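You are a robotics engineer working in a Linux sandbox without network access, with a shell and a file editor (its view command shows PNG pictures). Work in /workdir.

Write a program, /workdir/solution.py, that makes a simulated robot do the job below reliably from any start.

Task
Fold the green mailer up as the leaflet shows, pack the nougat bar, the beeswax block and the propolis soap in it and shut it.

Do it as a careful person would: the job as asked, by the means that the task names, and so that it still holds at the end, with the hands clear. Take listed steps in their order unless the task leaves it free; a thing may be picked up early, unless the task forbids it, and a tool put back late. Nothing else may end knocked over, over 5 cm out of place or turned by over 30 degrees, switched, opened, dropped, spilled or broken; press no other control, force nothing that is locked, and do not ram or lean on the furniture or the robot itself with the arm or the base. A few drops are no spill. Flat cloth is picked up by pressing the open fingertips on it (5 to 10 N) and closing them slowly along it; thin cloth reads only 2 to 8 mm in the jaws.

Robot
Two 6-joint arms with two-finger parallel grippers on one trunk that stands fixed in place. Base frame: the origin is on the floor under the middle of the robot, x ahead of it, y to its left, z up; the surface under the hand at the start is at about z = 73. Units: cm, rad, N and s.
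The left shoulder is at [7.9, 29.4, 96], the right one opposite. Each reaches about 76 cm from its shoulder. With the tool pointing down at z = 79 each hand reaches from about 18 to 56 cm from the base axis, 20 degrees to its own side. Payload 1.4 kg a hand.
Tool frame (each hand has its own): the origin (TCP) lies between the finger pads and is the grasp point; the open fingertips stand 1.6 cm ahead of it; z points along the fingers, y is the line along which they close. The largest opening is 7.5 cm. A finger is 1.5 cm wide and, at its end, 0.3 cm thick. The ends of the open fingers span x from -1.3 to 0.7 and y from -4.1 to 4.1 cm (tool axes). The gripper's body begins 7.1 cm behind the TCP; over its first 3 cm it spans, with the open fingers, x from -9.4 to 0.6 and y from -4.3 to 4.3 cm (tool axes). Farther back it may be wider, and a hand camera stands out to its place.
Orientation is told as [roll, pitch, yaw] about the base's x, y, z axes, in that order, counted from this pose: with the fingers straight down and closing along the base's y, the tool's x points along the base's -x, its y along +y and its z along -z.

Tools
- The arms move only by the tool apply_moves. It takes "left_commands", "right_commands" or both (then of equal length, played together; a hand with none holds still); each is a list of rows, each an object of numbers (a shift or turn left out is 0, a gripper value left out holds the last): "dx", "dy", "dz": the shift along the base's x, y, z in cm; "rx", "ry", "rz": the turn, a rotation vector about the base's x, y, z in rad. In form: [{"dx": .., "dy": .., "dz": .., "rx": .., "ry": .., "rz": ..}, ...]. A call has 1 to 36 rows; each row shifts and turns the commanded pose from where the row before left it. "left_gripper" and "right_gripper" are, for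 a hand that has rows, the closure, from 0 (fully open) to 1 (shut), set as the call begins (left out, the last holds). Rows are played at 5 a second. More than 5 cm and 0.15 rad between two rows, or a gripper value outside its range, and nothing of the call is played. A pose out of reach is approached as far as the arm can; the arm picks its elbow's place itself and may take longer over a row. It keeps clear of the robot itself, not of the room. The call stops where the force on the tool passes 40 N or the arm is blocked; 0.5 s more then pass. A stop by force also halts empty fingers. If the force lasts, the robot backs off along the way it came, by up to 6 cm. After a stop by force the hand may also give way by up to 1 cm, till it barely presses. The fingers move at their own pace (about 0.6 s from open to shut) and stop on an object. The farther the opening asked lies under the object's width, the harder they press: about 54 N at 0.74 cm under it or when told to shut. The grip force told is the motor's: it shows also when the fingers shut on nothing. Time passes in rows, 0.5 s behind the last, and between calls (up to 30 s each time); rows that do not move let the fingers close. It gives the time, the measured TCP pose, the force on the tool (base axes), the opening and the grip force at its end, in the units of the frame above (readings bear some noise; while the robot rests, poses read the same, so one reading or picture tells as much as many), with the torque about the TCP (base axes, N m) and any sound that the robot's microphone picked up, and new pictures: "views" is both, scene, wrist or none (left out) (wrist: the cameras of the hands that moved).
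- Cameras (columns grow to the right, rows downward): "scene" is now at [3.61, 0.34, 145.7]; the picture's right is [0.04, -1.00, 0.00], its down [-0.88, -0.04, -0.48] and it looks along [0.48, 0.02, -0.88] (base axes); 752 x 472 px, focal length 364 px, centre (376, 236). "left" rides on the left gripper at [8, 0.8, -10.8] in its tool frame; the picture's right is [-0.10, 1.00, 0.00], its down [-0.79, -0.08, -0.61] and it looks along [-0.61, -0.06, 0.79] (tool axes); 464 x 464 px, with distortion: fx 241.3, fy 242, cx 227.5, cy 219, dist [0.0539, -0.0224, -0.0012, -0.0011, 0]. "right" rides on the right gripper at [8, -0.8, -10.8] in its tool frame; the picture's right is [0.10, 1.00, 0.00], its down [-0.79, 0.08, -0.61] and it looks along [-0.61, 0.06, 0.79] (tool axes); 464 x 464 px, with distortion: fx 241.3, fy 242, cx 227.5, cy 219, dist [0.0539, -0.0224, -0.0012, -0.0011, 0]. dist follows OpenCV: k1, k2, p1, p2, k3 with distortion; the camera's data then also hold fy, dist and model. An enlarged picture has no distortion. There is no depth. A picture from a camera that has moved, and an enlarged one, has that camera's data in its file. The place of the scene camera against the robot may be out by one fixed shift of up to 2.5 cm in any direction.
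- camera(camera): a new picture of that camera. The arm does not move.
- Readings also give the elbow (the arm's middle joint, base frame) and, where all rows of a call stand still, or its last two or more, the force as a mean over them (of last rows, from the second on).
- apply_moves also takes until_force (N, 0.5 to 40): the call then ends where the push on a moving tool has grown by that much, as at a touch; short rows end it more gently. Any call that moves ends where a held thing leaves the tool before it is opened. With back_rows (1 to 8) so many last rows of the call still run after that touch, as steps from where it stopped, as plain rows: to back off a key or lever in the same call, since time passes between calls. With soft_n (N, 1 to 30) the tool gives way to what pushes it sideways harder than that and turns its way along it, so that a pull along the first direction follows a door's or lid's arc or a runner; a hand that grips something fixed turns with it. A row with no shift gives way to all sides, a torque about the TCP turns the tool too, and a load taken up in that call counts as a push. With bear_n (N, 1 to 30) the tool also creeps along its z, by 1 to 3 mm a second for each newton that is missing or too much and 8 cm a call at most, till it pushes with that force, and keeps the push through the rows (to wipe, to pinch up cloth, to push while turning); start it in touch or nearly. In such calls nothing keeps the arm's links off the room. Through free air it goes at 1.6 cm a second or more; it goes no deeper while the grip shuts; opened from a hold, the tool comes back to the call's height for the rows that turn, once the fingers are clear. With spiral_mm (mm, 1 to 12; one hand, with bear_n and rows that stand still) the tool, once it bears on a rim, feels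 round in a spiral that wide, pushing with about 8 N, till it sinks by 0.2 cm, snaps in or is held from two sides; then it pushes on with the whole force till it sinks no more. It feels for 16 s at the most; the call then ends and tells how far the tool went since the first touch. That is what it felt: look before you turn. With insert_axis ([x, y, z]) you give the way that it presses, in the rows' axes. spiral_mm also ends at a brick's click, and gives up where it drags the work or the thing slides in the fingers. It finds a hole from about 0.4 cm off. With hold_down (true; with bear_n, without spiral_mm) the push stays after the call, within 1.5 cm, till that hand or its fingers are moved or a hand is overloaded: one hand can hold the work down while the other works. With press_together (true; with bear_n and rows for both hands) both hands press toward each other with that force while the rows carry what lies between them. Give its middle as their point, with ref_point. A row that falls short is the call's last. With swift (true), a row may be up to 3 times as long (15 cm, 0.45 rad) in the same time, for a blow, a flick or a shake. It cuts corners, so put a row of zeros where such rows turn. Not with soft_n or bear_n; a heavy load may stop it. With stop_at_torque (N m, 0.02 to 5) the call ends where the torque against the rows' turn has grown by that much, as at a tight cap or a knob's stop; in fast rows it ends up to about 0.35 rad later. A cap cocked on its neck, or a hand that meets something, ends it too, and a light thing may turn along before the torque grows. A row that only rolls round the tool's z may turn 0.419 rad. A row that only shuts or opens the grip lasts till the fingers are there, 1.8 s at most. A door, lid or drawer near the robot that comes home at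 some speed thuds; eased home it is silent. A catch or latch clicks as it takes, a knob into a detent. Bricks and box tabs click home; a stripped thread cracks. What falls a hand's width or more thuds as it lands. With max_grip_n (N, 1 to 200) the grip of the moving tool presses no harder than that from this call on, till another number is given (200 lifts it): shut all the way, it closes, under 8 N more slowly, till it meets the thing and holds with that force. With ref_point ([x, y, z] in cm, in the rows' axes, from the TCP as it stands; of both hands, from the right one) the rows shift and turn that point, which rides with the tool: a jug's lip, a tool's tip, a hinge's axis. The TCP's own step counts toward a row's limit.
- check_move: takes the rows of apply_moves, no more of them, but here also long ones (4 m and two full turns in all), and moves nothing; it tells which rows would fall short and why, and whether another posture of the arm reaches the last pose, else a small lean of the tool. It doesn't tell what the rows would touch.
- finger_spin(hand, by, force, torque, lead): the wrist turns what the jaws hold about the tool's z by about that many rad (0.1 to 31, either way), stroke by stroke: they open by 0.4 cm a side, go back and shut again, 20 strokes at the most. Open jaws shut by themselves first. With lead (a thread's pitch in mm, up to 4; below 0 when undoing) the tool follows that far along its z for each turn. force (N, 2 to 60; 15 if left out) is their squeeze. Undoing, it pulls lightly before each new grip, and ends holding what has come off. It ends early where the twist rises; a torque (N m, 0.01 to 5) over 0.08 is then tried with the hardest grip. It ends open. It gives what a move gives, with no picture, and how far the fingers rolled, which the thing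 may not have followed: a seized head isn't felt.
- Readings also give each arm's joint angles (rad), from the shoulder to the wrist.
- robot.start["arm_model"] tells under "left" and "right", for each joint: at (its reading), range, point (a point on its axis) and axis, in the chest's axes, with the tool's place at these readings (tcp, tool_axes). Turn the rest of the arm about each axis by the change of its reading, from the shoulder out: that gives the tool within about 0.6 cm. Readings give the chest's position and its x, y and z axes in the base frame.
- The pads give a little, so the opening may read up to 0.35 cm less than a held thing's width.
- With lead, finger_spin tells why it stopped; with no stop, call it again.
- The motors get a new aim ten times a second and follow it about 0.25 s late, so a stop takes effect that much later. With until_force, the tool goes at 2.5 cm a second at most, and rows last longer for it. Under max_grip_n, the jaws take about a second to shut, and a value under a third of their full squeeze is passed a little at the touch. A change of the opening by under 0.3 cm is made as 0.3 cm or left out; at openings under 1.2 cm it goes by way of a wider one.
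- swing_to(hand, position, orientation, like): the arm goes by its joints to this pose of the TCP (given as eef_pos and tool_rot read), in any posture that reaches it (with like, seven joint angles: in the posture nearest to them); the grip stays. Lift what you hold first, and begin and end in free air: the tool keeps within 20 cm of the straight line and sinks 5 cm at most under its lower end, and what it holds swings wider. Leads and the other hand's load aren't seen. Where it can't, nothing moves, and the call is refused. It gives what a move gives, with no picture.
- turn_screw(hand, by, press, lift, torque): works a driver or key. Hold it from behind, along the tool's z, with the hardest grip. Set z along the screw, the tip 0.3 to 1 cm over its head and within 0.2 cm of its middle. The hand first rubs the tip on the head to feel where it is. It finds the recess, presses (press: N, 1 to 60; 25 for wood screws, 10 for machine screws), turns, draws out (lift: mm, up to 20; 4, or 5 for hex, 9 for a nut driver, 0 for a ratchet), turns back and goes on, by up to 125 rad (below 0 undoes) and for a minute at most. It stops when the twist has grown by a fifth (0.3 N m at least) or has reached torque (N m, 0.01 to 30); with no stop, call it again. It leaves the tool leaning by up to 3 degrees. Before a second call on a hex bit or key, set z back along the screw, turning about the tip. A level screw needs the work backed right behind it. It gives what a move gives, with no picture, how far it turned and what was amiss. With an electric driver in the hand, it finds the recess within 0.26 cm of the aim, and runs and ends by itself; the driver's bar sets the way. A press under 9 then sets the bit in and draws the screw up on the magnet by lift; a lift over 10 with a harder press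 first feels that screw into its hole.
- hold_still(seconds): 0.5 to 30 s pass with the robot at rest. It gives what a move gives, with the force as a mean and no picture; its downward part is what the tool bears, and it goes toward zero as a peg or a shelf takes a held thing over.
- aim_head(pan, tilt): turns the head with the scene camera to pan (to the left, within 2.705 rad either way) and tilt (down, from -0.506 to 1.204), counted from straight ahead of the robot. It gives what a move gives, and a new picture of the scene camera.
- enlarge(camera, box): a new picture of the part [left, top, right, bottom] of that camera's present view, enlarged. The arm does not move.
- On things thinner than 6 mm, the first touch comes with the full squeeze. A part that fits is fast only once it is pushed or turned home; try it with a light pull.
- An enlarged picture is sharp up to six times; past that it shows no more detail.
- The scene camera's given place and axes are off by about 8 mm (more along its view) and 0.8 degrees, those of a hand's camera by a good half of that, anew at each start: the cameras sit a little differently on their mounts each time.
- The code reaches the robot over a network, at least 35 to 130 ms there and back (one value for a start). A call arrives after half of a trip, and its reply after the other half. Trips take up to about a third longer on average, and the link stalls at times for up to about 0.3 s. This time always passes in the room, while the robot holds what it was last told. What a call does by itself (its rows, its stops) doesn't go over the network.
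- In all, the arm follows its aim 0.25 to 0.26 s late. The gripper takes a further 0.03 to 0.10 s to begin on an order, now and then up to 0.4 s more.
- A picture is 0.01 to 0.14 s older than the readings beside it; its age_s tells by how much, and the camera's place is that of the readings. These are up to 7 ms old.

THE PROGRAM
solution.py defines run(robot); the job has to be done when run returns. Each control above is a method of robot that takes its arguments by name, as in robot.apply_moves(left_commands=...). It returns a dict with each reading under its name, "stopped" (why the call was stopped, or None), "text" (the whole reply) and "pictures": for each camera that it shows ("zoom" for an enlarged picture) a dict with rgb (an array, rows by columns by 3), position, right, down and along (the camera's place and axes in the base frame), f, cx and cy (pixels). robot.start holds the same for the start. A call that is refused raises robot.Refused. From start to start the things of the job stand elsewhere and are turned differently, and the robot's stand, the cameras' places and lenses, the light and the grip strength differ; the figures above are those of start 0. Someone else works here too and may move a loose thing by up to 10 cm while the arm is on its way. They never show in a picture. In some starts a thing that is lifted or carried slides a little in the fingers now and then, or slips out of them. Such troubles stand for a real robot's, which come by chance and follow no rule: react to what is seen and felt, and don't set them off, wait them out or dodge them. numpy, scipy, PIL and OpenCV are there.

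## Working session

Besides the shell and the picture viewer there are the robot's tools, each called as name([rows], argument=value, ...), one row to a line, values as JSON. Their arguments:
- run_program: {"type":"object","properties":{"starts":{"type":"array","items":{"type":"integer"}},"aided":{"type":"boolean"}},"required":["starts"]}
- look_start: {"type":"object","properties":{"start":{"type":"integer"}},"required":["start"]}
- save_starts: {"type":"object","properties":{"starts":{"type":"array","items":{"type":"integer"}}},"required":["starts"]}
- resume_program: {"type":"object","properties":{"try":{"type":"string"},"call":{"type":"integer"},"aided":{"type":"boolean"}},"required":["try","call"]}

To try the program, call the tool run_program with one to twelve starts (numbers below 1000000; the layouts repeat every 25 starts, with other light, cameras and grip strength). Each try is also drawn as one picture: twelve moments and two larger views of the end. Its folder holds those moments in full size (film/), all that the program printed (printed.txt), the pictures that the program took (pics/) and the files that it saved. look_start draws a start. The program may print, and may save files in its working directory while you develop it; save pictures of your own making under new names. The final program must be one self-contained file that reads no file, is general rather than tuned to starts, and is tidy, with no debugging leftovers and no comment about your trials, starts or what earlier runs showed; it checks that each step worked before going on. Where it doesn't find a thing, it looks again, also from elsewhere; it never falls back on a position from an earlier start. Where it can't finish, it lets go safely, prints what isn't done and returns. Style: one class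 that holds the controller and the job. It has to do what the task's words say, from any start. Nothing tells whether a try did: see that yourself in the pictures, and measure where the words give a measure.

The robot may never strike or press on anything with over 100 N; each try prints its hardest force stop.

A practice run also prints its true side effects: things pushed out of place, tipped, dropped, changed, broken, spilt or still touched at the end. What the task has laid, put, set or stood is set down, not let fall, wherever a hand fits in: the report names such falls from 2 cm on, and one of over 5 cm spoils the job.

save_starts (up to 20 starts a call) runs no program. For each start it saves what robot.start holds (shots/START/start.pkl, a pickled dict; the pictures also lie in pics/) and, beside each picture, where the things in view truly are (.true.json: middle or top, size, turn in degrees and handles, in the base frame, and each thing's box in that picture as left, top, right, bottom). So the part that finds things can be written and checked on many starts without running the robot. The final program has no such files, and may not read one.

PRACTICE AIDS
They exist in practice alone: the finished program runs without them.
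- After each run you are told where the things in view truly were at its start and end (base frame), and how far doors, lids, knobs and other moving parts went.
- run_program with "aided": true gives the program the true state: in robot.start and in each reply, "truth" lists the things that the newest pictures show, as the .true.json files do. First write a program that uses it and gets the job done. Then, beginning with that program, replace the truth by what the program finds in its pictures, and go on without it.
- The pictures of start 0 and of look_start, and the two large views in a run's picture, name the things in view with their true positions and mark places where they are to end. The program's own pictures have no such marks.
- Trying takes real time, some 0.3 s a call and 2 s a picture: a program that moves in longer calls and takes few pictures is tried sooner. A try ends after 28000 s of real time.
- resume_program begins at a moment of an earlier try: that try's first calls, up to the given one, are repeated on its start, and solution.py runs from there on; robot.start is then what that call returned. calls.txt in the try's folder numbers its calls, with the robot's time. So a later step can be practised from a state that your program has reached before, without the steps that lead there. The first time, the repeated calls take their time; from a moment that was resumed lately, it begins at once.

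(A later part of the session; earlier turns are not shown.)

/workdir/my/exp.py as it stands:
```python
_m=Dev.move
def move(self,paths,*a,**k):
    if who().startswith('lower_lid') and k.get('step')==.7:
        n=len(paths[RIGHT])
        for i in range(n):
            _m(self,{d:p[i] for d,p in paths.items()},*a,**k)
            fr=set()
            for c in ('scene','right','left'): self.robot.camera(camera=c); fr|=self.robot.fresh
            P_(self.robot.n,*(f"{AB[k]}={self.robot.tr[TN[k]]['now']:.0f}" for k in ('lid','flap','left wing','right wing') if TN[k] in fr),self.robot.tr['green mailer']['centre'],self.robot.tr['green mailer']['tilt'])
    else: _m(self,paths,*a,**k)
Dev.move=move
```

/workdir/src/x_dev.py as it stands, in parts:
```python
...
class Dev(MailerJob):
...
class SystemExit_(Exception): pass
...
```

```bash
cd /workdir && cat src/f_shut.py src/y_run.py
```

```text
    # ---------------------------------------------------------------- packing

    def in_box(self, name):
        """The good's place (u, v, turn) on the box's floor, or None."""
        good = self.find_good(self.mailer_view(), name, self.frame.origin[:2], (10, 16), 0.5)
        if good is None:
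            return None
        u, v, _ = self.frame.axes.T @ ([good.x, good.y, TABLE] - self.frame.origin)
        return (u, v, wrap(good.yaw - self.box["yaw"], 180)) if abs(u) < 7 and abs(v) < 4 else None

    def nudge_back(self, side):
        """Spread the jaws in front of the bar, which slides it to the back wall."""
        self.go(side, (0.5, -2, 3.2, 15, 0, 0), jaws=1)
        self.go(side, (0, -2, 0.9, 15, 0, 0))
        self.go(side, (0, -0.7, 0.9, 15, 0, 0), jaws=4.4, rows=4)
        self.set_jaws(side, 3)

    def pack(self, name):
        self.centre_box()
        self.locate_good(name)
        grasp = self.approach(name, for_packing=True)
        if grasp is None:
            self.park(name)
            grasp = self.approach(name, for_packing=True)
        if grasp is None:
            raise Failure(f"the {name} cannot be taken well")
        side, good, is_bar = grasp.side, self.goods[name], not self.packed
        taken = [np.sign(u) for u, _, _ in list(self.packed.values())[1:]]
        u, v = (0, 1) if is_bar else (3.4 * side * (-taken[0] if taken else side), -1)

        def over(u, v, z):
            x, y, _ = self.point(side * u, v, 0)
            return np.array([x, y, side * wrap(self.box["yaw"] + 90)]), z

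        start, (beside, _) = np.array([good.x, good.y, grasp.turn]), over(19, v - 1, 0)
        way = [(start + (beside - start) * share, 3) for share in (0.25, 0.5, 0.75, 1)]
        way += [over(15, v - 1, 6.8), over(u, v, 6.8), over(u, v, 2)]
        self.take(name, grasp)
        self.carry_good(name, grasp, [self.grasp_pose(grasp, *spot) for spot in way])
        self.carry_good(name, grasp, self.grasp_pose(grasp, *over(u, v, 0.85)), step=0.6)
        self.release(0.5)
        self.withdraw(side, 2.4)
        if is_bar:
            self.nudge_back(side)
        self.go(side, (u + 1, -1, 8, 15, 0, 0), (18, -3, 12, 25, 0, -20))
        self.ready(side)
        self.look()
        place = self.in_box(name)
        if place is not None:
            self.packed[name] = place

    def pack_goods(self):
        for name in GOODS:
            self.repeat(lambda: self.pack(name), lambda: name in self.packed, self.look, tries=4)
            self.todo.remove(f"pack the {name}")

    # ---------------------------------------------------------------- the lid

    def lid_frame(self, lid, flap=None):
        """A frame on the lid's hinge with z along the lid, or the like on the flap's hinge."""
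        origin, axes = self.point(0, HALF_DEPTH, WALL_HEIGHT), self.frame.axes @ rotation([lid * RAD, 0, 0])
        if flap is None:
            return Frame(origin, axes)
        return Frame(origin + LID_LENGTH * axes[:, 2], axes @ rotation([flap * RAD, 0, 0]))

    def on_wing(self, side, lid, wing, out, reach, height, back=0):
        """The pose of jaws round a wing, `reach` from its crease and `height` up the lid."""
        frame = self.lid_frame(lid)
        pose = self.at(side, WING_HINGE + reach + back * sin(out), 0, height + back * cos(out), out, 0, 0, frame=frame)
        return swung(pose, self.point(side * WING_HINGE, 0, 0, frame), frame.axes[:, 2], -side * wing)

    def fold_lid_parts(self):
        """Fold both wings and the flap far in, each while the other hand holds the lid by a wing."""
        def holding(side, lid, wing, back=0):
            return self.on_wing(side, lid, wing, 70, 1.5, 5.2, back)

        def folding(side, lid, wing, off=0):
            return self.on_wing(side, lid, wing, 38, 2 + off, 5)

        def on_flap(lid, flap, back=0, u=3.5):
            return self.at(LEFT, u + back * sin(50), 0, 1.8 + back * cos(50), 50, 0, 0, frame=self.lid_frame(lid, flap))

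        def overfold(side):
            self.move({side: [folding(side, -8, wing) for wing in (0, 30, 60, 90, 120, 143)]})
            self.move({side: [folding(side, -8, wing) for wing in (120, 95, 68)]})

        self.centre_box((1.4, 1.8, 4))
        lid, left, right = self.box["lid"], self.box["left wing"], self.box["right wing"]
        self.swing({LEFT: self.on_wing(LEFT, lid, left, 62, 7.5, 5.2), RIGHT: folding(RIGHT, -8, right, 7)},
                   jaws=4, grip=FULL_GRIP)
        self.check_place(1.5)
        self.move({LEFT: holding(LEFT, lid, left)})
        self.set_jaws(LEFT, 0, rows=4)
        self.move({LEFT: holding(LEFT, -8, 0)})
        self.move({RIGHT: folding(RIGHT, -8, right)})
        self.set_jaws(RIGHT, 0, rows=4)
        overfold(RIGHT)
        self.set_jaws(RIGHT, 2)
        self.move({RIGHT: holding(RIGHT, -8, 68)})
        self.set_jaws(RIGHT, 0)
        self.move({RIGHT: holding(RIGHT, -8, 55)})
        self.set_jaws(LEFT, 2)
        self.move({LEFT: folding(LEFT, -8, 0)})
        self.set_jaws(LEFT, 0)
        overfold(LEFT)
        self.set_jaws(LEFT, 2.5)
        self.move({LEFT: [folding(LEFT, -8, 68, 5), folding(LEFT, -8, 30, 7), on_flap(-8, 0, u=14), on_flap(-8, 0, u=9)]})
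        self.move({LEFT: on_flap(-8, 0)}, jaws=4)
        self.set_jaws(LEFT, 0, rows=4)
        for stages in (((-15, 20, 55), (-25, 50, 55), (-32, 80, 55), (-35, 103, 55)),
                       ((-25, 80, 55), (-10, 55, 60), (0, 52, 68))):
            self.move({RIGHT: [holding(RIGHT, lid, wing) for lid, _, wing in stages],
                       LEFT: [on_flap(lid, flap) for lid, flap, _ in stages]})
        self.move({RIGHT: holding(RIGHT, 0, 68), LEFT: on_flap(0, 52)}, jaws=2.5, rows=3)
        self.move({RIGHT: holding(RIGHT, 0, 68, 6), LEFT: on_flap(0, 52, 7)})
        self.move({side: self.at(side, 17, -2, 12, 25, -10) for side in SIDES}, jaws=0)
        self.box.update({"lid": -12, "flap": 50, "left wing": 68, "right wing": 68})
        self.look_at_open_lid()

    def look_at_open_lid(self):
        self.look({"lid": (-40, 30), "flap": (0, 90), "left wing": (0, 100), "right wing": (0, 100)})

    def crease_lid(self):
        def creased():
            return min(self.box["left wing"], self.box["right wing"]) > 50 and self.box["flap"] > 35

        self.repeat(self.fold_lid_parts, creased, self.look_at_open_lid)

    def look_from_side(self, **expected):
        """From above, a lid looks alike at two angles; the left hand's camera sees it from the side."""
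        self.box.update(expected)
        self.swing({LEFT: self.at(LEFT, 19, -4, 10, 50)}, jaws=0, grip=FULL_GRIP)
        seen, _ = self.track(self.hand_view(LEFT)[0], self.box, {"lid": (-30, 93), "flap": (40, 115)})
        self.ready(LEFT)
        self.look(lid=seen["lid"], flap=seen["flap"])

    @staticmethod
    def lid_profile(lid, flap):
        """In the (v, z) plane: the flap's hinge, and the directions along and out of the lid and the flap."""
        along, outward = (np.array([(-sin(a), cos(a)) for a in (lid, lid + flap)]),
                          np.array([(cos(a), sin(a)) for a in (lid, lid + flap)]))
        return np.array([HALF_DEPTH, WALL_HEIGHT]) + LID_LENGTH * along[0], along, outward

    def paddle(self, side, lid, u, off=0.0):
        """The pose of open jaws with the lower finger against a wing and the upper one on the flap.

        The harder the lid resists, the nearer to its crease the flap is pushed, so that it does not fold away.
        """
        hinge, along, outward = self.lid_profile(lid, np.interp(lid, (-5, 35), (55, 66)))
        v, z = hinge + np.interp(lid, (-3, 18, 35), (3, 1.9, 1.5)) * along[1] + (0.4 + off) * outward[1]
        pose = self.at(side, u - 5.6 * cos(50), v, z, 50, 0, -90, 2.8)
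        return swung(pose, self.point(0, v, z), self.frame.axes[:, 0], np.interp(lid, (-20, 0, 18, 58), (-13, 0, 0, 40)))

    def lower_lid(self, squeeze):
        """Both hands squeeze the wings in and bring the lid down till the wings are inside the walls."""
        def both(*stages, **options):
            self.move({side: [self.paddle(side, *stage) for stage in stages] for side in SIDES}, **options)

        start = self.box["lid"]
        self.swing({side: self.paddle(side, start, 16, 1.2) for side in SIDES}, jaws=5.6, grip=FULL_GRIP)
        both((start, 10.5, 1.2))
        self.check_place(1.5)
        both((start, 8, 1), (start, squeeze, 0.5), step=0.7)
        both(*((lid, squeeze) for lid in (-3, 6, 18, 30) if lid > start), (42, 7), step=0.7)
        self.move({RIGHT: [self.paddle(RIGHT, 42, 8, 1), self.paddle(RIGHT, 42, 14, 2),
                           self.at(RIGHT, 12, -2, 15, 35, -5, -50)]}, step=1.5)
        self.box.update({"flap": 72, "left wing": 92, "right wing": 85})
        self.check_place(2, {"lid": (-15, 45)}, lid=33)
        if self.box["lid"] < 19:
            raise Failure("the lid did not come down")

    def wedge(self, lid, flap, reach, gap, opening, effort=0.0, down=0.0, bias=(0, 0), lift=0.0):
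        """Poses for the right jaws astride the flap's crease and for the left hand as a backstop.

        The front finger is on the flap, `reach` from its crease; the back one is `gap` off the lid.
        """
        hinge, along, outward = self.lid_profile(lid, flap)
        front = hinge + reach * along[1] + 0.1 * outward[1]
        rise = (hinge - front) @ outward[0] + 0.3 + gap
        span = rise * outward[0] - np.sqrt(opening ** 2 - rise ** 2) * along[0]
        force = -effort * RAD * min(flap - 50, 0.47 * flap + 5) / reach * outward[1] - down * outward[0] + bias
        return {RIGHT: self.at(RIGHT, 1.5, front[0], front[1] + lift, 22, -np.arctan2(span[1], span[0]) / RAD, 0,
                               opening / 2, (0, *force)),
                LEFT: self.at(LEFT, -0.5, 5.25, 4, 55, 5, push=(0, -0.85 * max(force[0], 0), 0))}

    def tuck_flap(self):
        """Bend the flap in behind the front wall while the lid goes down."""
        lid = np.clip(self.box["lid"], 28, 45)
        self.move({RIGHT: [self.at(RIGHT, 10, -3, 15, 28, -5, -10), self.wedge(lid, 72, 2.9, 1.3, 5.4, lift=3.5)[RIGHT]]},
                  jaws=5.4)
        self.move({RIGHT: self.wedge(lid, 76, 2.9, 1.3, 5.4, 17, 1)[RIGHT]}, step=1)
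        self.move({RIGHT: [self.wedge(angle, 78, 2.9, 0, 4.4, 17, 2)[RIGHT] for angle in np.linspace(lid + 2, 49, 3)],
                   LEFT: [self.paddle(LEFT, angle, u) for angle, u in ((42, 7), (45, 7), (50, 7.3))]},
                  jaws={RIGHT: 4.4}, step=0.5)
        poses = self.wedge(49, 78, 2.9, 0, 4.4, 17, 2)
        self.move({LEFT: [self.paddle(LEFT, 50, 8, 1), self.paddle(LEFT, 50, 14, 2), self.at(LEFT, 13, 7, 8, 55)]})
        self.go(LEFT, (9, 7.5, 5, 55, 5), (-0.5, 6.5, 4, 55, 5), jaws=0)
        self.move(poses, step=1)
        bias = np.zeros(2)
        for stage in ((52, 88, 2.9, 0.2, 4.4, 17, 2), (55, 102, 2.9, 0, 4.4, 17, 2), (56, 113, 2.9, -0.2, 3.7, 17, 3.5),
                      (61, 113, 2.9, -0.5, 3.7, 17, 4.5), (67, 111, 2.7, -0.6, 3.7, 15, 4.5),
                      (73, 106, 2.2, -0.6, 3.7, 10, 4.5), (79, 97, 1.7, -0.6, 3.7, 3, 4)):
            poses = self.wedge(*stage, bias)
            self.move(poses, jaws={RIGHT: stage[4]}, rows=4)
            bias = bias - 2 * (self.frame.axes.T @ (self.true_pose(RIGHT).place - poses[RIGHT].place))[1:]
        self.move({RIGHT: self.at(RIGHT, 1.5, -6, 7, 22, -18, 0, 3), LEFT: self.at(LEFT, -0.5, 6.5, 4, 55, 5)},
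                  jaws={RIGHT: 6}, step=1)
        self.move({RIGHT: self.at(RIGHT, 2, -6.5, 11, 22, -18, 0, 3), LEFT: self.at(LEFT, 14, 7, 8, 55)})
        self.move({RIGHT: self.at(RIGHT, 15, -2, 14, 45, -10, -30), LEFT: self.at(LEFT, 20, 2, 12, 40)})
        self.look_from_side(lid=76, flap=98)

    def press_lid(self):
        slant = 20, -10, -30
        self.swing({RIGHT: self.at(RIGHT, 2, -3, 12, *slant)}, jaws=0, grip=FULL_GRIP)
        self.go(RIGHT, (0, -3, 8.5, *slant))
        self.go(RIGHT, (0, -3.2, 5.3, *slant), (0, -3.2, 4.6, *slant), step=0.7)
        self.go(RIGHT, (0, -3, 8, *slant), (15, -2, 12, 45, -10))
        self.ready(RIGHT)
        self.look_from_side(lid=90, flap=90)

    def shut_lid(self):
        def close():
            if self.box["lid"] < 20:
                self.look_at_open_lid()
                self.crease_lid()
                self.centre_box((1.8, 2.5, 6))
            if self.box["lid"] < 60:
                self.lower_lid(next(squeezes))
                self.tuck_flap()
            if self.box["lid"] >= 60:
                self.press_lid()

        squeezes = iter((6.75, 6.4, 7, 6.6, 6.75))
        self.repeat(close, lambda: self.box["lid"] > 83, self.look_from_side, tries=5)
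        self.todo.remove("shut the mailer")

    # ---------------------------------------------------------------- the job

    def check_place(self, limit, ranges=None, **expected):
        """Look again, and fail if the mailer is no longer where the hands expect it."""
        before = self.box_place()
        self.look(ranges, **expected)
        shift = wrap(self.box_place() - before)
        if np.hypot(*shift[:2]) + abs(shift[2]) / 6 > limit:
            raise Failure("the mailer has moved")

    def withdraw(self, side, distance):
        """Draw the hand back along its fingers."""
        pose = self.aim[side]
        self.move({side: Pose(pose.place - distance * pose.axes[:, 2], pose.axes)})

    def let_go(self):
        """Set down what is held, open the jaws and take both hands up and aside."""
        if self.held:
            self.attempt(self.put_back)
            self.held = None
        for side in sorted(SIDES, key=lambda side: -self.tip(side)[2]):
            self.aim[side] = self.true_pose(side)
            self.attempt(lambda: self.set_jaws(side, min(FULL_OPENING, self.read(side, "width") + 2.5)))
            self.attempt(lambda: self.withdraw(side, np.clip(11 - self.tip(side)[2], 0.1, 9)))
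            self.attempt(lambda: self.ready(side))

    def attempt(self, step):
        try:
            step()
        except (Failure, self.robot.Refused) as trouble:
            print(f"going on: {trouble}")

    def repeat(self, step, done, look_again, tries=3):
        """Do a step until its check holds; after trouble, let go and look again."""
        for _ in range(tries):
            if done():
                return
            try:
                step()
            except Failure as trouble:
                print(f"trying again: {trouble}")
                self.let_go()
                look_again()
        if not done():
            raise Failure("a step did not work after several tries")

    def survey(self):
        self.stand_aside()
        self.reading = self.robot.aim_head(pan=0, tilt=1.07)
        self.find_mailer()
        self.note_backdrop()
        self.table_edge = np.vstack(self.outlines(self.box))[:, 0].min()
        self.home = np.clip(self.table_edge + 7.5, 40, 41.5)
        self.calibrate(STATIONS[:6])

    def recalibrate(self):
        self.calibrate(STATIONS[6:])

    def stages(self):
        return [self.survey, self.clear_table, self.lay_sideways, self.recalibrate, self.fold_ends,
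                self.face_front, self.fold_ears_and_sides, self.lock_sides, self.pack_goods, self.crease_lid,
                self.shut_lid]

    def work(self):
        try:
            for stage in self.stages():
                stage()
        except (Failure, self.robot.Refused) as trouble:
            print(f"stopped: {trouble}; not done: {', '.join(self.todo)}")
            self.let_go()


def run(robot):
    MailerJob(robot).work()
```

```bash
cd /workdir && ls runs | tail -12; cat my/sum.py; cat src/x_dev.py; cat my/build.py
```

```text
130_start103
131_start103
132_start103
133_start103
134_start103
135_start101
135_start102
135_start104
135_start106
135_start110
135_start120
136_start102
import sys,glob,re
for d in sorted(glob.glob(f'/workdir/runs/{sys.argv[1]}_*')):
    L=open(d+'/log.txt').read().split('\n'); st=''; out=[]; w=[]
    for l in L:
        if l.startswith('=='): st=l.split()[1]+'@'+l.split()[3]; continue
        if 'WALLS' in l:
            m=dict(re.findall(r'(F|B)=([\d.]+)',l))
            if 'pushed' in l or ('righted' in l and float(m.get('F',0))>80): w.append(l.split()[2][0]+m.get('F','-')+'/'+m.get('B','-'))
            continue
        if 'heard' in l and 'click' in l: w.append('!'); continue
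        if re.search('LET GO|STOP|limit|DESYNC|heard|Error|WIDTH',l):
            if 'held thing' in l and 'LET' not in l: continue
            l=re.sub(r"stopped in row \d+ |the force on the tool passed its limit at|\(the readings.*|None \[.row \d+ \(row \d+: |\(1 is at the shoulder\)|Failure|a move was stopped|the arm would | and [\d.]+ rad.*",'',l.strip())
            if out and out[-1][0]==st and re.sub(r'[\d.]+','',out[-1][1])==re.sub(r'[\d.]+','',l[:80]): continue
            out.append((st,l[:80]))
    e=[i for i,l in enumerate(L) if l.startswith('END')]
    print('#',d.split('/')[-1],L[e[0]] if e else 'no end',' '.join(re.findall(r'\b(?:[LT]|Rt|Lt)=\S+',L[e[0]+1])) if e else '',' '.join(w))
    last=None
    for s,l in out[:int(sys.argv[2]) if len(sys.argv)>2 else 8]:
        print('  ',s if s!=last else '',l); last=s


import sys,pickle,base64,zlib,time,traceback
def P_(*a):
    with open('log.txt','a') as f: print(' '.join(map(str,a)).replace(', ',','),file=f)
def r_(a,n=1): return np.round(np.asarray(a,float),n).tolist()
TN={'front':'front wall','back':'back wall','lid':'lid','flap':'tuck flap'}; AB={'front':'F','back':'B','lid':'L','flap':'T'}
for h_ in ('left','right'):
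    for a_,b_,c_ in (('front ear','front ear','fe'),('back ear','back ear','be'),('outer','outer wall','o'),('top','wall top','t'),('inner','inner wall','i'),('wing','lid wing','w')):
        TN[f'{h_} {a_}']=f'{h_} {b_}'; AB[f'{h_} {a_}']=h_[0].upper()+c_
class Rec:
    def __init__(s,rb,n): s.rb=rb; s.n=n; s.tr={}; s.fresh=set(); s.Refused=rb.Refused; s.start=rb.start; s.note(rb.start); s.t=0
    def note(s,r):
        if r.get('truth'):
            s.fresh={t['name'].replace('green mailer ','') for t in r['truth']}
            for t in r['truth']: s.tr[t['name'].replace('green mailer ','')]=t
        s.t=r.get('t',getattr(s,'t',0))
    def __getattr__(s,n):
        def f(**k):
            s.n+=1; r=getattr(s.rb,n)(**k); s.note(r)
            for h in ('left','right'):
                if k.get(h+'_gripper',1)<.95 and r[h+'_width']<7.5*(1-k[h+'_gripper'])-.45: P_('  WIDTH',s.n,who(),h,round(7.5*(1-k[h+'_gripper']),2),r[h+'_width'],r[h+'_grasp_force'],len(k[h+'_commands']),[(a,b) for a,b in r.items() if a not in s.start and a not in ('pictures','truth','text','stopped')])
            if r.get('heard'): P_('  heard',r['heard'],who())
            if n=='apply_moves' and (r['stopped'] or 'short by' in r['text']): P_('  STOP',s.n,who(),r['stopped'],[v for k,v in r.items() if 'short by' in str(v)+k and k!='text'])
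            return r
        return f
def who():
    f=sys._getframe(1)
    while f and (f.f_code.co_name in ('f','move','go','swing','set_jaws','play','look','check_place','<lambda>','ready','find_good','best_place','both','jaws_at','overfold','carry_good','look_at_walls','look_for_blank','look_at_ends','look_at_open_lid','attempt','release','reach_exactly','straddle','pinch_side','cage_side') ): f=f.f_back
    return f'{f.f_code.co_name}:{f.f_lineno}'
class Dev(MailerJob):
    def truth(s,ranges=()):
        tr=s.robot.tr; m=tr.get('green mailer')
        if not m: return ' '.join(f"{AB[k]}={s.box[k]:.0f}" for k in ranges)
        o=f"d{r_([s.box['x']-m['centre'][0],s.box['y']-m['centre'][1],wrap(s.box['yaw']-m['yaw'])])}"+(f" t{m['tilt']}" if m['tilt'] else '')
        for k,n in TN.items():
            if n in s.robot.fresh:
                v=tr[n]['now']
                if k in ranges: o+=f" {AB[k]}={s.box[k]:.0f}/{v:.0f}"
                elif abs(v-s.box[k])>7: o+=f" {AB[k]}({s.box[k]:.0f}/{v:.0f})"
            elif k in ranges: o+=f" {AB[k]}={s.box[k]:.0f}"
        return o
    def track(s,view,box,ranges):
        t=time.process_time(); b,f=super().track(view,box,ranges); s.fit=f; s.cpu=time.process_time()-t
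        if SAVE: np.savez_compressed(f'view{s.robot.n}.npz',green=view.green.astype(np.float16),meta=np.array([dict(place=view.place,axes=view.axes,lens=view.lens,box=box,ranges=ranges,res=b,tr=s.robot.tr,fresh=s.robot.fresh)]))
        return b,f
    def look(s,ranges=None,**e):
        super().look(ranges,**e); P_(f' L{s.robot.n}',who(),r_(s.box_place()),f'{s.fit:.2f}',s.truth(ranges or ()))
    def look_from_side(s,**e):
        super().look_from_side(**e); P_('  side',s.truth(('lid','flap')))
    def find_good(s,view,name,*a,**k):
        g=super().find_good(view,name,*a,**k); t=s.robot.tr.get(name)
        P_(f' G{s.robot.n}',who(),name[:3],g and r_(g[:3]),'EDGE' if g and g.size[1]<2 else '',t and (f"d{r_([g.x-t['centre'][0],g.y-t['centre'][1],wrap(g.yaw-t['yaw'],180)])}" if g else t['centre']),t and t['tilt'] or '')
        return g
    def move(s,paths,*a,**k):
        super().move(paths,*a,**k); w=who()
        for side in paths:
            q=s.joints(side); lim=np.array(s.arms[side]['range'])[JOINTS]; m=np.minimum(q-lim[:,0],lim[:,1]-q)/RAD
            if m.min()<1: P_('  limit',w,HAND[side],m.argmin(),r_(m.min()))
        if w.split(':')[0] in TRACE:
            if TRUTH:
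                s.robot.camera(camera='scene'); fr=set(s.robot.fresh)
                for c in ('right','left'):
                    if any(TN[k] not in fr for k in TRUTH): s.robot.camera(camera=c); fr|=s.robot.fresh
                s.robot.fresh=fr
            P_(f'  {s.robot.n}',w,*(f"{HAND[d][0]}{r_(s.tip(d))} e{r_(s.frame.axes.T@(s.true_pose(d).place-s.aim[d].place)*[d,1,1])} F{np.round(s.frame.axes.T@s.read(d,'contact_force')*[d,1,1]).astype(int).tolist()} w{s.read(d,'width'):.1f}" for d in paths),
               *((f"{AB[k]}={s.robot.tr[TN[k]]['now']:.0f}" for k in TRUTH if TN[k] in s.robot.fresh)))
    def ready(s,*sides,**k):
        super().ready(*sides,**k)
        for d in sides:
            p=s.read_pose(d); e=[np.linalg.norm(p.place-s.sent[d].place),np.linalg.norm(rotation_vector(p.axes@s.sent[d].axes.T))/RAD]
            if e[0]>.8 or e[1]>2: P_('  DESYNC',s.robot.n,who(),HAND[d],r_(e,2))
    def walls(s,tag):
        if not s.robot.tr: return
        fr=set()
        for c in ('scene','right','left'):
            if not {'front wall','back wall'}<=fr: s.robot.camera(camera=c); fr|=s.robot.fresh
        P_('  WALLS',s.robot.n,tag,*(f"{AB[k]}={s.robot.tr[TN[k]]['now']:.1f}" for k in ('front','back','right top') if TN[k] in fr),'t',s.robot.tr['green mailer']['tilt'])
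    def right_wall(s,side,end):
        super().right_wall(side,end); s.walls('righted')
    def push_tab_home(s,*a):
        r=super().push_tab_home(*a); s.walls('pushed'); return r
    def roll_side(s,side):
        super().roll_side(side); s.walls('rolled')
    def solve_errors(s):
        t=time.process_time(); super().solve_errors(); P_(' cal',len(s.sightings[-1][1]),f'{time.process_time()-t:.1f}s',*(r_(s.arm_error[d][:6]/RAD) for d in SIDES),'touch',[r_((lambda p,a,_:(p+s.arm_error[d][6:9]+a@[.15,0,FINGERTIP])[2]-TABLE)(*s.forward(d,q+s.arm_error[d][:6])),2) for d,q in s.touches])
    def let_go(s):
        P_(' LET GO',s.robot.n,repr(sys.exc_info()[1]))
        if HALT: s.robot.enlarge(camera='scene',box=[230,150,520,340]); P_(s.truth()); raise SystemExit_()
        super().let_go()
    def stages(s):
        def wrapped(f):
            def g():
                P_(f'== {f.__name__} call {s.robot.n} t {s.robot.t}')
                st={k:v for k,v in s.__dict__.items() if k not in ('robot','overview','panels','panel_map') and not k.startswith('edge_')}
                st['reading']={k:v for k,v in s.reading.items() if k not in ('pictures','truth')}
                if s.overview: st['overview']=s.overview._replace(colour=None,green=np.zeros(s.overview.green.shape,np.uint8))
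                open(f'state_{f.__name__}_{s.robot.n}.txt','w').write(base64.b64encode(zlib.compress(pickle.dumps((s.robot.n,plain(st))))).decode())
                if f.__name__==STOP: raise SystemExit_()
                f()
            return g
        L=super().stages(); names=[f.__name__ for f in L]
        return [wrapped(f) for f in L[names.index(FROM) if FROM else 0:]]
class SystemExit_(Exception): pass
def plain(o):
    if hasattr(o,'_fields'): return ('@',type(o).__name__,[plain(x) for x in o])
    if isinstance(o,dict): return {k:plain(v) for k,v in o.items()}
    if isinstance(o,(list,tuple)): return type(o)(plain(x) for x in o)
    return o
def rich(o):
    if isinstance(o,tuple) and len(o)==3 and isinstance(o[0],str) and o[0]=='@': return globals()[o[1]](*map(rich,o[2]))
    if isinstance(o,dict): return {k:rich(v) for k,v in o.items()}
    if isinstance(o,(list,tuple)): return type(o)(rich(x) for x in o)
    return o
def run(robot):
    if STATE:
        n,st=pickle.loads(zlib.decompress(base64.b64decode(STATE))); st=rich(st); rec=Rec(robot,n)
        rec.start={**st['reading'],**st['arms0']}; j=Dev(rec); j.__dict__.update(st); j.opening={d:j.read(d,'width') for d in SIDES}
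    else: j=Dev(Rec(robot,0)); j.arms0={k:robot.start[k] for k in ('arm_model','chest position')}
    try: j.work()
    except SystemExit_: pass
    except Exception: P_(traceback.format_exc()[-900:])
    P_('END',j.robot.n,j.robot.t,len(j.todo))
    if j.robot.tr: j.robot.camera(camera='scene'); P_(' '.join(f"{AB[k]}={j.robot.tr[n]['now']:.0f}" for k,n in TN.items() if n in j.robot.fresh))
"""build.py [final] [from=RUN:stage] [stop=stage] [trace=a,b] [truth=front,back] [halt=1] [save=1]"""
import sys,glob,py_compile
o=dict(a.split('=') if '=' in a else (a,'1') for a in sys.argv[1:])
src=''.join(open(f).read() for f in sorted(glob.glob('/workdir/src/[a-h]_*.py')))
open('/tmp/m.py','w').write(src)
if 'final' in o: src+=open('/workdir/src/y_run.py').read()
else:
    state=fr=None
    if 'from' in o:
        run,fr=o['from'].split(':'); f=glob.glob(f'/workdir/runs/{run}*/state_{fr}_*.txt')[0]; state=open(f).read(); print('resume',f.split('/')[3],'call',f.split('_')[-1][:-4])
    L=lambda k:[x.replace('_',' ') if k=='truth' else x for x in o.get(k,'').split(',') if x]
    src+=f"\n\nFROM={fr!r}; STOP={o.get('stop')!r}; TRACE={L('trace')!r}; TRUTH={L('truth')!r}; HALT={'halt' in o}; SAVE={'save' in o}\n"+open('/workdir/src/x_dev.py').read()+(open('/workdir/my/exp.py').read() if 'exp' in o else '')+f"STATE={state!r}\n"
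open('/workdir/solution.py','w').write(src); py_compile.compile('/workdir/solution.py',doraise=True)
```

```bash
cd /workdir && d=$(ls -d runs/135*106*); ls $d | head -30; grep -n "==" $d/log.txt; awk '/== shut_lid/{f=1} f' $d/log.txt | cut -c1-230 | head -90
```

```text
calls.txt
film
film.png
log.txt
pics
printed.txt
solution.py
state_clear_table_25.txt
state_crease_lid_421.txt
state_face_front_163.txt
state_fold_ears_and_sides_181.txt
state_fold_ends_121.txt
state_lay_sideways_66.txt
state_lock_sides_242.txt
state_pack_goods_352.txt
state_recalibrate_102.txt
state_shut_lid_449.txt
state_survey_0.txt
1:== survey call 0 t 0
5:== clear_table call 25 t 24.7
13:== lay_sideways call 66 t 91.5
20:== recalibrate call 102 t 132.9
24:== fold_ends call 121 t 151.9
29:== face_front call 163 t 217.9
33:== fold_ears_and_sides call 181 t 249.4
44:== lock_sides call 242 t 353.0
61:== pack_goods call 352 t 508.9
80:== crease_lid call 421 t 613.0
83:== shut_lid call 449 t 668.5
== shut_lid call 449 t 668.5
 L450 close:1724 [40.1,-0.0,-87.8] 0.84 d[-0.2,0.5,1.2] L=-11 T=50/51 Lw=68/67 Rt(90/81) Ri(90/98) Rw=69/68
 L453 lower_lid:1662 [40.1,-0.0,-87.7] 0.84 d[-0.2,0.5,1.3] Rt(90/81) Ri(90/98)
 L457 lower_lid:1668 [40.1,-0.3,-87.9] 0.79 d[-0.1,0.3,1.1] L=32/38 Rt(90/81)
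 L477 look_from_side:1635 [40.4,-0.0,-85.9] 0.98 d[-0.1,0.6,1.1] Rt(90/81) Ri(90/98)
  side d[-0.1,0.6,1.1] L=52/51 T=50/51 Rt(90/81) Ri(90/98)
 L480 lower_lid:1662 [40.4,-0.1,-86.0] 0.98 d[-0.1,0.5,1.0] Rt(90/81) Ri(90/98)
 L484 lower_lid:1668 [40.9,-0.5,-86.3] 0.86 d[-0.0,0.3,0.7] L=32/45 T(72/51) Rt(90/81)
 L504 look_from_side:1635 [41.1,-0.3,-81.1] 0.98 d[-0.2,0.6,0.9] Rt(90/81) Ri(90/98)
  side d[-0.2,0.6,0.9] L=55/54 T=49/51 Rt(90/81) Ri(90/98)
 L507 lower_lid:1662 [41.2,-0.6,-81.8] 0.99 d[-0.1,0.3,0.2] Rt(90/81) Ri(90/98)
 L511 lower_lid:1668 [41.4,-0.7,-80.8] 0.86 d[-0.1,0.6,1.2] L=32/45 T(72/51) Rt(90/81)
 L531 look_from_side:1635 [41.5,-0.7,-75.4] 0.99 d[-0.2,0.6,1.6] Rt(90/81) Ri(90/98)
  side d[-0.2,0.6,1.6] L=56/54 T=48/51 Rt(90/81) Ri(90/98)
 L534 lower_lid:1662 [41.6,-1.0,-75.8] 0.99 d[-0.1,0.3,1.2] Rt(90/81) Ri(90/98)
 L538 lower_lid:1668 [42.1,-1.3,-74.6] 0.85 d[-0.1,0.4,0.4] L=32/45 T(72/51) Rt(90/81)
 L558 look_from_side:1635 [42.4,-1.5,-70.1] 0.99 d[-0.2,0.4,0.9] Rt(90/81) Ri(90/98)
  side d[-0.2,0.4,0.9] L=56/54 T=51/51 Rt(90/81) Ri(90/98)
 L561 lower_lid:1662 [42.5,-1.7,-70.8] 0.98 d[-0.1,0.2,0.2] Rt(90/81) Ri(90/98)
 L565 lower_lid:1668 [42.9,-2.0,-69.7] 0.83 d[-0.1,0.4,1.3] L=31/45 T(72/51) Rt(90/81)
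 L585 look_from_side:1635 [43.1,-2.2,-65.4] 0.99 d[-0.1,0.4,0.6] Rt(90/81) Ri(90/98)
  side d[-0.1,0.4,0.6] L=57/55 T=52/51 Rt(90/81) Ri(90/98)
 LET GO 585 Failure('a step did not work after several tries')
END 591 881.6 1
F=91 B=91 L=55 T=51 Lfe=89 Lo=89 Lt=84 Li=95 Lw=87 Ro=90 Rt=81 Ri=98 Rw=87
```

```bash
cd /workdir && python my/build.py from=135_start106:shut_lid trace=tuck_flap,lower_lid truth=lid,flap,right_wing,left_wing halt exp; cat my/exp.py | head -30
```

```text
resume 135_start106 call 449
_m=Dev.move
def move(self,paths,*a,**k):
    if who().startswith('lower_lid') and k.get('step')==.7:
        n=len(paths[RIGHT])
        for i in range(n):
            _m(self,{d:p[i] for d,p in paths.items()},*a,**k)
            fr=set()
            for c in ('scene','right','left'): self.robot.camera(camera=c); fr|=self.robot.fresh
            P_(self.robot.n,*(f"{AB[k]}={self.robot.tr[TN[k]]['now']:.0f}" for k in ('lid','flap','left wing','right wing') if TN[k] in fr),self.robot.tr['green mailer']['centre'],self.robot.tr['green mailer']['tilt'])
    else: _m(self,paths,*a,**k)
Dev.move=move
```

```bash
cd /workdir && cat > my/exp.py <<'EOF'
_t=Dev.tuck_flap
def tuck_flap(self):
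    _t(self); raise SystemExit_()
Dev.tuck_flap=tuck_flap
EOF
python my/build.py from=135_start106:shut_lid trace=tuck_flap,lower_lid truth=lid,flap,right_wing,left_wing halt exp
```

```text
resume 135_start106 call 449
```

resume_program(try="135_start106", call=449, aided=true)

```text
start 106: the program ran to its end; ended at 714 s after 54 calls; force stops 0; side effects: none; picture: runs/137_start106/film.png
truly, at the start (base frame, cm): green mailer middle [30.5, -4.7, 73.1], turned 51.0 degrees; nougat bar middle [28.1, 25.8, 73.8], turned 100.0 degrees; green mailer inside top [30.2, -4.5, 73.3], turned 51.0 degrees; beeswax block middle [52.2, 7.9, 73.8], turned -28.0 degrees; propolis soap middle [43.9, -29.2, 73.9], turned -72.0 degrees; green mailer left front ear middle [29.5, -16.8, 73.1], turned to -0.0 degrees (shut 90.0, open 0.0); green mailer front wall middle [35.9, -9.2, 73.1], turned to 0.0 degrees (shut 90.0, open 0.0); green mailer left outer wall middle [23.7, -13.1, 73.1], turned to -0.0 degrees (shut 90.0, open 0.0); green mailer right back ear middle [31.5, 7.3, 73.1], turned to 0.0 degrees (shut 90.0, open 0.0); green mailer right lid wing middle [25.3, 11.0, 73.1], turned to 0.0 degrees (shut 90.0, open 0.0); green mailer left wall top middle [22.0, -15.2, 73.1], turned to 0.0 degrees (shut 90.0, open 0.0); green mailer left inner wall middle [20.3, -17.2, 73.1], turned to 0.0 degrees (shut 90.0, open 0.0); green mailer right wall top middle [39.1, 5.7, 73.1], turned to -0.0 degrees (shut 90.0, open 0.0); green mailer right inner wall middle [40.7, 7.7, 73.1], turned to -0.0 degrees (shut 90.0, open 0.0); green mailer right outer wall middle [37.3, 3.6, 73.1], turned to -0.0 degrees (shut 90.0, open 0.0); green mailer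 lid middle [19.7, 4.1, 73.1], turned to -0.0 degrees (shut 90.0, open 0.0)
truly, at the end (base frame, cm): green mailer middle [40.6, -0.5, 73.1], turned -86.0 degrees; beeswax block middle [39.1, 2.9, 74.1], turned -86.0 degrees; propolis soap middle [39.7, -4.2, 74.2], turned -87.0 degrees; green mailer right lid wing middle [41.0, -7.8, 79.4], turned to 87.2 degrees (shut 90.0, open 0.0); green mailer right wall top middle [41.1, -8.5, 78.0], turned to 80.8 degrees (shut 90.0, open 0.0); green mailer right outer wall middle [41.2, -8.8, 75.6], turned to 89.5 degrees (shut 90.0, open 0.0); green mailer right front ear middle [38.5, -8.7, 75.4], turned to 89.4 degrees (shut 90.0, open 0.0); green mailer right inner wall middle [41.1, -8.1, 75.7], turned to 98.3 degrees (shut 90.0, open 0.0); green mailer tuck flap middle [36.0, -0.9, 83.0], turned to 51.0 degrees (shut 90.0, open 0.0); green mailer lid middle [41.6, -0.4, 80.7], turned to 50.8 degrees (shut 90.0, open 0.0); green mailer left wall top middle [40.0, 7.5, 78.0], turned to 84.1 degrees (shut 90.0, open 0.0); green mailer left lid wing middle [40.0, 6.7, 79.4], turned to 87.2 degrees (shut 90.0, open 0.0); green mailer left outer wall middle [40.0, 7.8, 75.6], turned to 89.4 degrees (shut 90.0, open 0.0); green mailer front wall middle [36.0, -0.8, 75.5], turned to 90.8 degrees (shut 90.0, open 0.0); green mailer left front ear middle [37.4, 7.3, 75.4], turned to 89.4 degrees (shut 90.0, open 0.0); green mailer left inner wall middle [40.0, 7.1, 75.7], turned to 95.0 degrees (shut 90.0, open 0.0)
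truly, parts that move: green mailer left front ear turns from 90 (shut) to 0 (open) degrees: -0 at the start, -12 to 143.1 on the way, 89.4 at the end; green mailer front wall turns from 90 (shut) to 0 (open) degrees: 0 at the start, 0 to 141.1 on the way, 90.8 at the end; green mailer left outer wall turns from 90 (shut) to 0 (open) degrees: -0 at the start, -0 to 90.6 on the way, 89.4 at the end; green mailer right back ear turns from 90 (shut) to 0 (open) degrees: 0 at the start, -6.3 to 135.8 on the way, 89.4 at the end; green mailer right lid wing turns from 90 (shut) to 0 (open) degrees: 0 at the start, -0.4 to 142.1 on the way, 87.2 at the end; green mailer left wall top turns from 90 (shut) to 0 (open) degrees: 0 at the start, 0 to 99.4 on the way, 84.1 at the end; green mailer left inner wall turns from 90 (shut) to 0 (open) degrees: 0 at the start, 0 to 111.1 on the way, 95 at the end; green mailer right wall top turns from 90 (shut) to 0 (open) degrees: -0 at the start, -0.4 to 91.1 on the way, 80.8 at the end
```

```bash
cd /workdir && cut -c1-200 runs/137_start106/log.txt | head -40; ls runs/137_start106/pics | tail -30 | tr '\n' ' '; cat my/mont.py
```

```text
== shut_lid call 449 t 0
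 L450 close:1721 [40.1,-0.0,-87.8] 0.84 d[-0.2,0.5,1.2] L=-11 T=50 Lw=68/67 Rt(90/81) Ri(90/98) Rw=69/68
  454 lower_lid:1657 r[14.1,5.1,14.7] e[-0.1,-0.1,-0.2] F[-1,-5,0] w5.7 l[14.0,5.3,14.9] e[-0.2,0.2,-0.0] F[-1,-4,1] w5.6 T=51 Rw=68 Lw=67
  456 lower_lid:1658 r[8.7,5.1,14.5] e[0.0,-0.0,-0.4] F[0,4,0] w5.7 l[8.4,5.3,14.9] e[-0.3,0.2,-0.0] F[1,-6,0] w5.6 L=-11 T=51 Rw=68 Lw=67
 L457 lower_lid:1659 [40.1,-0.0,-87.8] 0.84 d[-0.2,0.5,1.2] Rt(90/81) Ri(90/98)
  459 lower_lid:1660 r[5.2,4.7,13.8] e[0.2,0.1,-0.6] F[3,3,0] w5.7 l[5.1,4.9,14.0] e[0.1,0.3,-0.4] F[3,2,-1] w5.6 L=-11 T=51 Rw=90 Lw=90
  461 lower_lid:1661 r[4.9,-2.0,9.5] e[-0.3,0.0,-0.1] F[-1,1,3] w5.4 l[4.9,-1.9,9.5] e[-0.3,0.2,-0.1] F[1,2,-1] w5.6 L=37 T=70 Rw=105 Lw=98
  463 lower_lid:1662 r[11.8,-2.0,14.7] e[-0.2,-0.0,-0.3] F[1,-4,0] w5.7 L=37 T=70 Rw=85 Lw=97
 L464 lower_lid:1665 [40.1,-0.3,-88.2] 0.78 d[-0.1,0.3,0.8] L=32/37
  466 tuck_flap:1686 r[1.3,-0.2,14.9] e[-0.2,0.0,-0.3] F[3,-6,-1] w5.7 L=37 T=69 Rw=85 Lw=96
  468 tuck_flap:1688 r[1.5,-0.3,11.3] e[0.0,-0.1,-0.3] F[0,0,3] w5.7 L=37 T=69 Rw=85 Lw=96
  470 tuck_flap:1689 r[1.5,-2.4,8.9] e[0.0,-0.1,-0.5] F[-2,3,1] w4.4 l[5.3,-2.4,8.3] e[-0.2,0.2,-0.2] F[-1,4,-2] w5.6 L=57 T=69 Rw=88 Lw=88
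  472 tuck_flap:1693 l[12.8,7.2,7.9] e[-0.2,0.2,-0.1] F[-1,-5,1] w5.6 L=57 T=68 Rw=88 Lw=88
  474 tuck_flap:1694 l[-0.7,6.6,4.1] e[-0.2,0.2,0.1] F[0,1,2] w0.0 L=57 T=68 Rw=88 Lw=88
  476 tuck_flap:1695 r[1.6,-2.4,8.8] e[0.1,-0.1,-0.5] F[-1,1,1] w4.4 l[-0.8,5.5,3.9] e[-0.3,0.3,-0.1] F[0,5,-1] w0.0 L=57 T=67 Rw=88 Lw=88
  478 tuck_flap:1701 r[1.7,-2.6,8.2] e[0.1,-0.3,-0.6] F[-1,0,3] w4.4 l[-0.9,5.5,4.0] e[-0.4,0.3,-0.0] F[-1,0,0] w0.0 L=63 T=69 Rw=88 Lw=88
  480 tuck_flap:1701 r[1.7,-1.9,7.6] e[0.2,-0.1,-0.3] F[1,-6,2] w4.5 l[-0.9,5.4,4.0] e[-0.4,0.2,-0.1] F[0,5,-1] w0.0 L=63 T=91 Rw=88 Lw=88
  482 tuck_flap:1701 r[1.8,-2.2,7.1] e[0.3,-0.5,-0.5] F[0,-3,3] w3.7 l[-0.9,5.5,3.9] e[-0.4,0.3,-0.1] F[0,2,3] w0.0 L=67 T=93 Rw=88 Lw=88
  484 tuck_flap:1701 r[1.7,-2.0,6.7] e[0.2,-0.2,-0.2] F[2,-9,5] w3.7 l[-1.0,5.6,4.0] e[-0.4,0.4,-0.0] F[1,4,0] w0.0 L=70 T=90 Rw=88 Lw=88
  486 tuck_flap:1701 r[1.7,-2.1,6.2] e[0.2,-0.1,-0.0] F[1,-8,8] w3.7 l[-1.0,5.6,3.8] e[-0.4,0.4,-0.2] F[-1,7,1] w0.0 L=74 T=85 Rw=88 Lw=88
  488 tuck_flap:1701 r[1.7,-2.3,5.7] e[0.2,-0.0,-0.1] F[-1,-6,6] w3.7 l[-0.9,5.6,3.9] e[-0.4,0.4,-0.1] F[0,4,0] w0.0 L=80 T=76 Rw=88 Lw=88
  490 tuck_flap:1701 r[1.7,-2.5,5.3] e[0.2,0.0,0.0] F[5,-7,8] w3.7 l[-0.9,5.7,3.8] e[-0.4,0.5,-0.2] F[-1,6,-2] w0.0 L=83 T=67 Rw=88 Lw=88
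  492 tuck_flap:1703 r[1.4,-3.2,7.7] e[-0.1,-0.1,-0.3] F[-2,3,-1] w6.0 l[-0.7,6.7,3.8] e[-0.2,0.3,-0.2] F[0,-6,2] w0.0 L=68 T=56 Rw=88 Lw=88
  494 tuck_flap:1705 r[1.9,-3.7,11.5] e[-0.1,-0.1,-0.4] F[0,0,-3] w6.0 l[13.7,7.2,7.7] e[-0.3,0.2,-0.3] F[-1,2,-2] w0.0 L=52 T=51 Rw=87 Lw=87
  498 tuck_flap:1706 r[15.0,-2.0,13.7] e[-0.0,-0.0,-0.3] F[0,-2,1] w6.0 l[19.6,2.1,11.8] e[-0.4,0.2,-0.2] F[-1,-2,0] w0.0 L=51 T=51 Rw=87 Lw=87
 L502 look_from_side:1632 [40.4,0.1,-85.2] 0.98 d[-0.2,0.6,0.8] Rt(90/81) Ri(90/98)
  side d[-0.2,0.6,0.8] L=52/51 T=51/51 Rt(90/81) Ri(90/98)
END 502 713.5 1
F=91 L=51 T=51 Lfe=89 Lo=89 Lt=84 Li=95 Lw=87 Rfe=89 Ro=90 Rt=81 Ri=98 Rw=87
528_scene.json 528_scene.png 530_scene.json 530_scene.png 532_scene.json 532_scene.png 534_scene.json 534_scene.png 536_scene.json 536_scene.png 538_scene.json 538_scene.png 540_scene.json 540_scene.png 542_scene.json 542_scene.png 544_scene.json 544_scene.png 546_scene.json 546_scene.png 547_right.json 547_right.png 548_left.json 548_left.png 550_left.json 550_left.png 552_zoom.json 552_zoom.png 553_scene.json 553_scene.png import sys,glob,numpy as np
from PIL import Image, ImageDraw
# usage: mont.py cols width gamma files...
cols,w,g=int(sys.argv[1]),int(sys.argv[2]),float(sys.argv[3]); fs=sys.argv[4:]
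ims=[Image.open(f).convert('RGB') for f in fs]
h=int(w*min(i.height/i.width for i in ims))
M=Image.new('RGB',(cols*w,h*((len(ims)+cols-1)//cols)))
for k,(f,i) in enumerate(zip(fs,ims)):
    s=min(w/i.width,h/i.height); i=i.resize((int(i.width*s),int(i.height*s)),Image.LANCZOS)
    i=Image.fromarray((255*(np.asarray(i)/255.)**g).astype(np.uint8))
    ImageDraw.Draw(i).text((3,3),f.split('/')[-1][:-4],fill=(255,255,0))
    M.paste(i,((k%cols)*w,(k//cols)*h))
M.save('/workdir/my/m.png')
```

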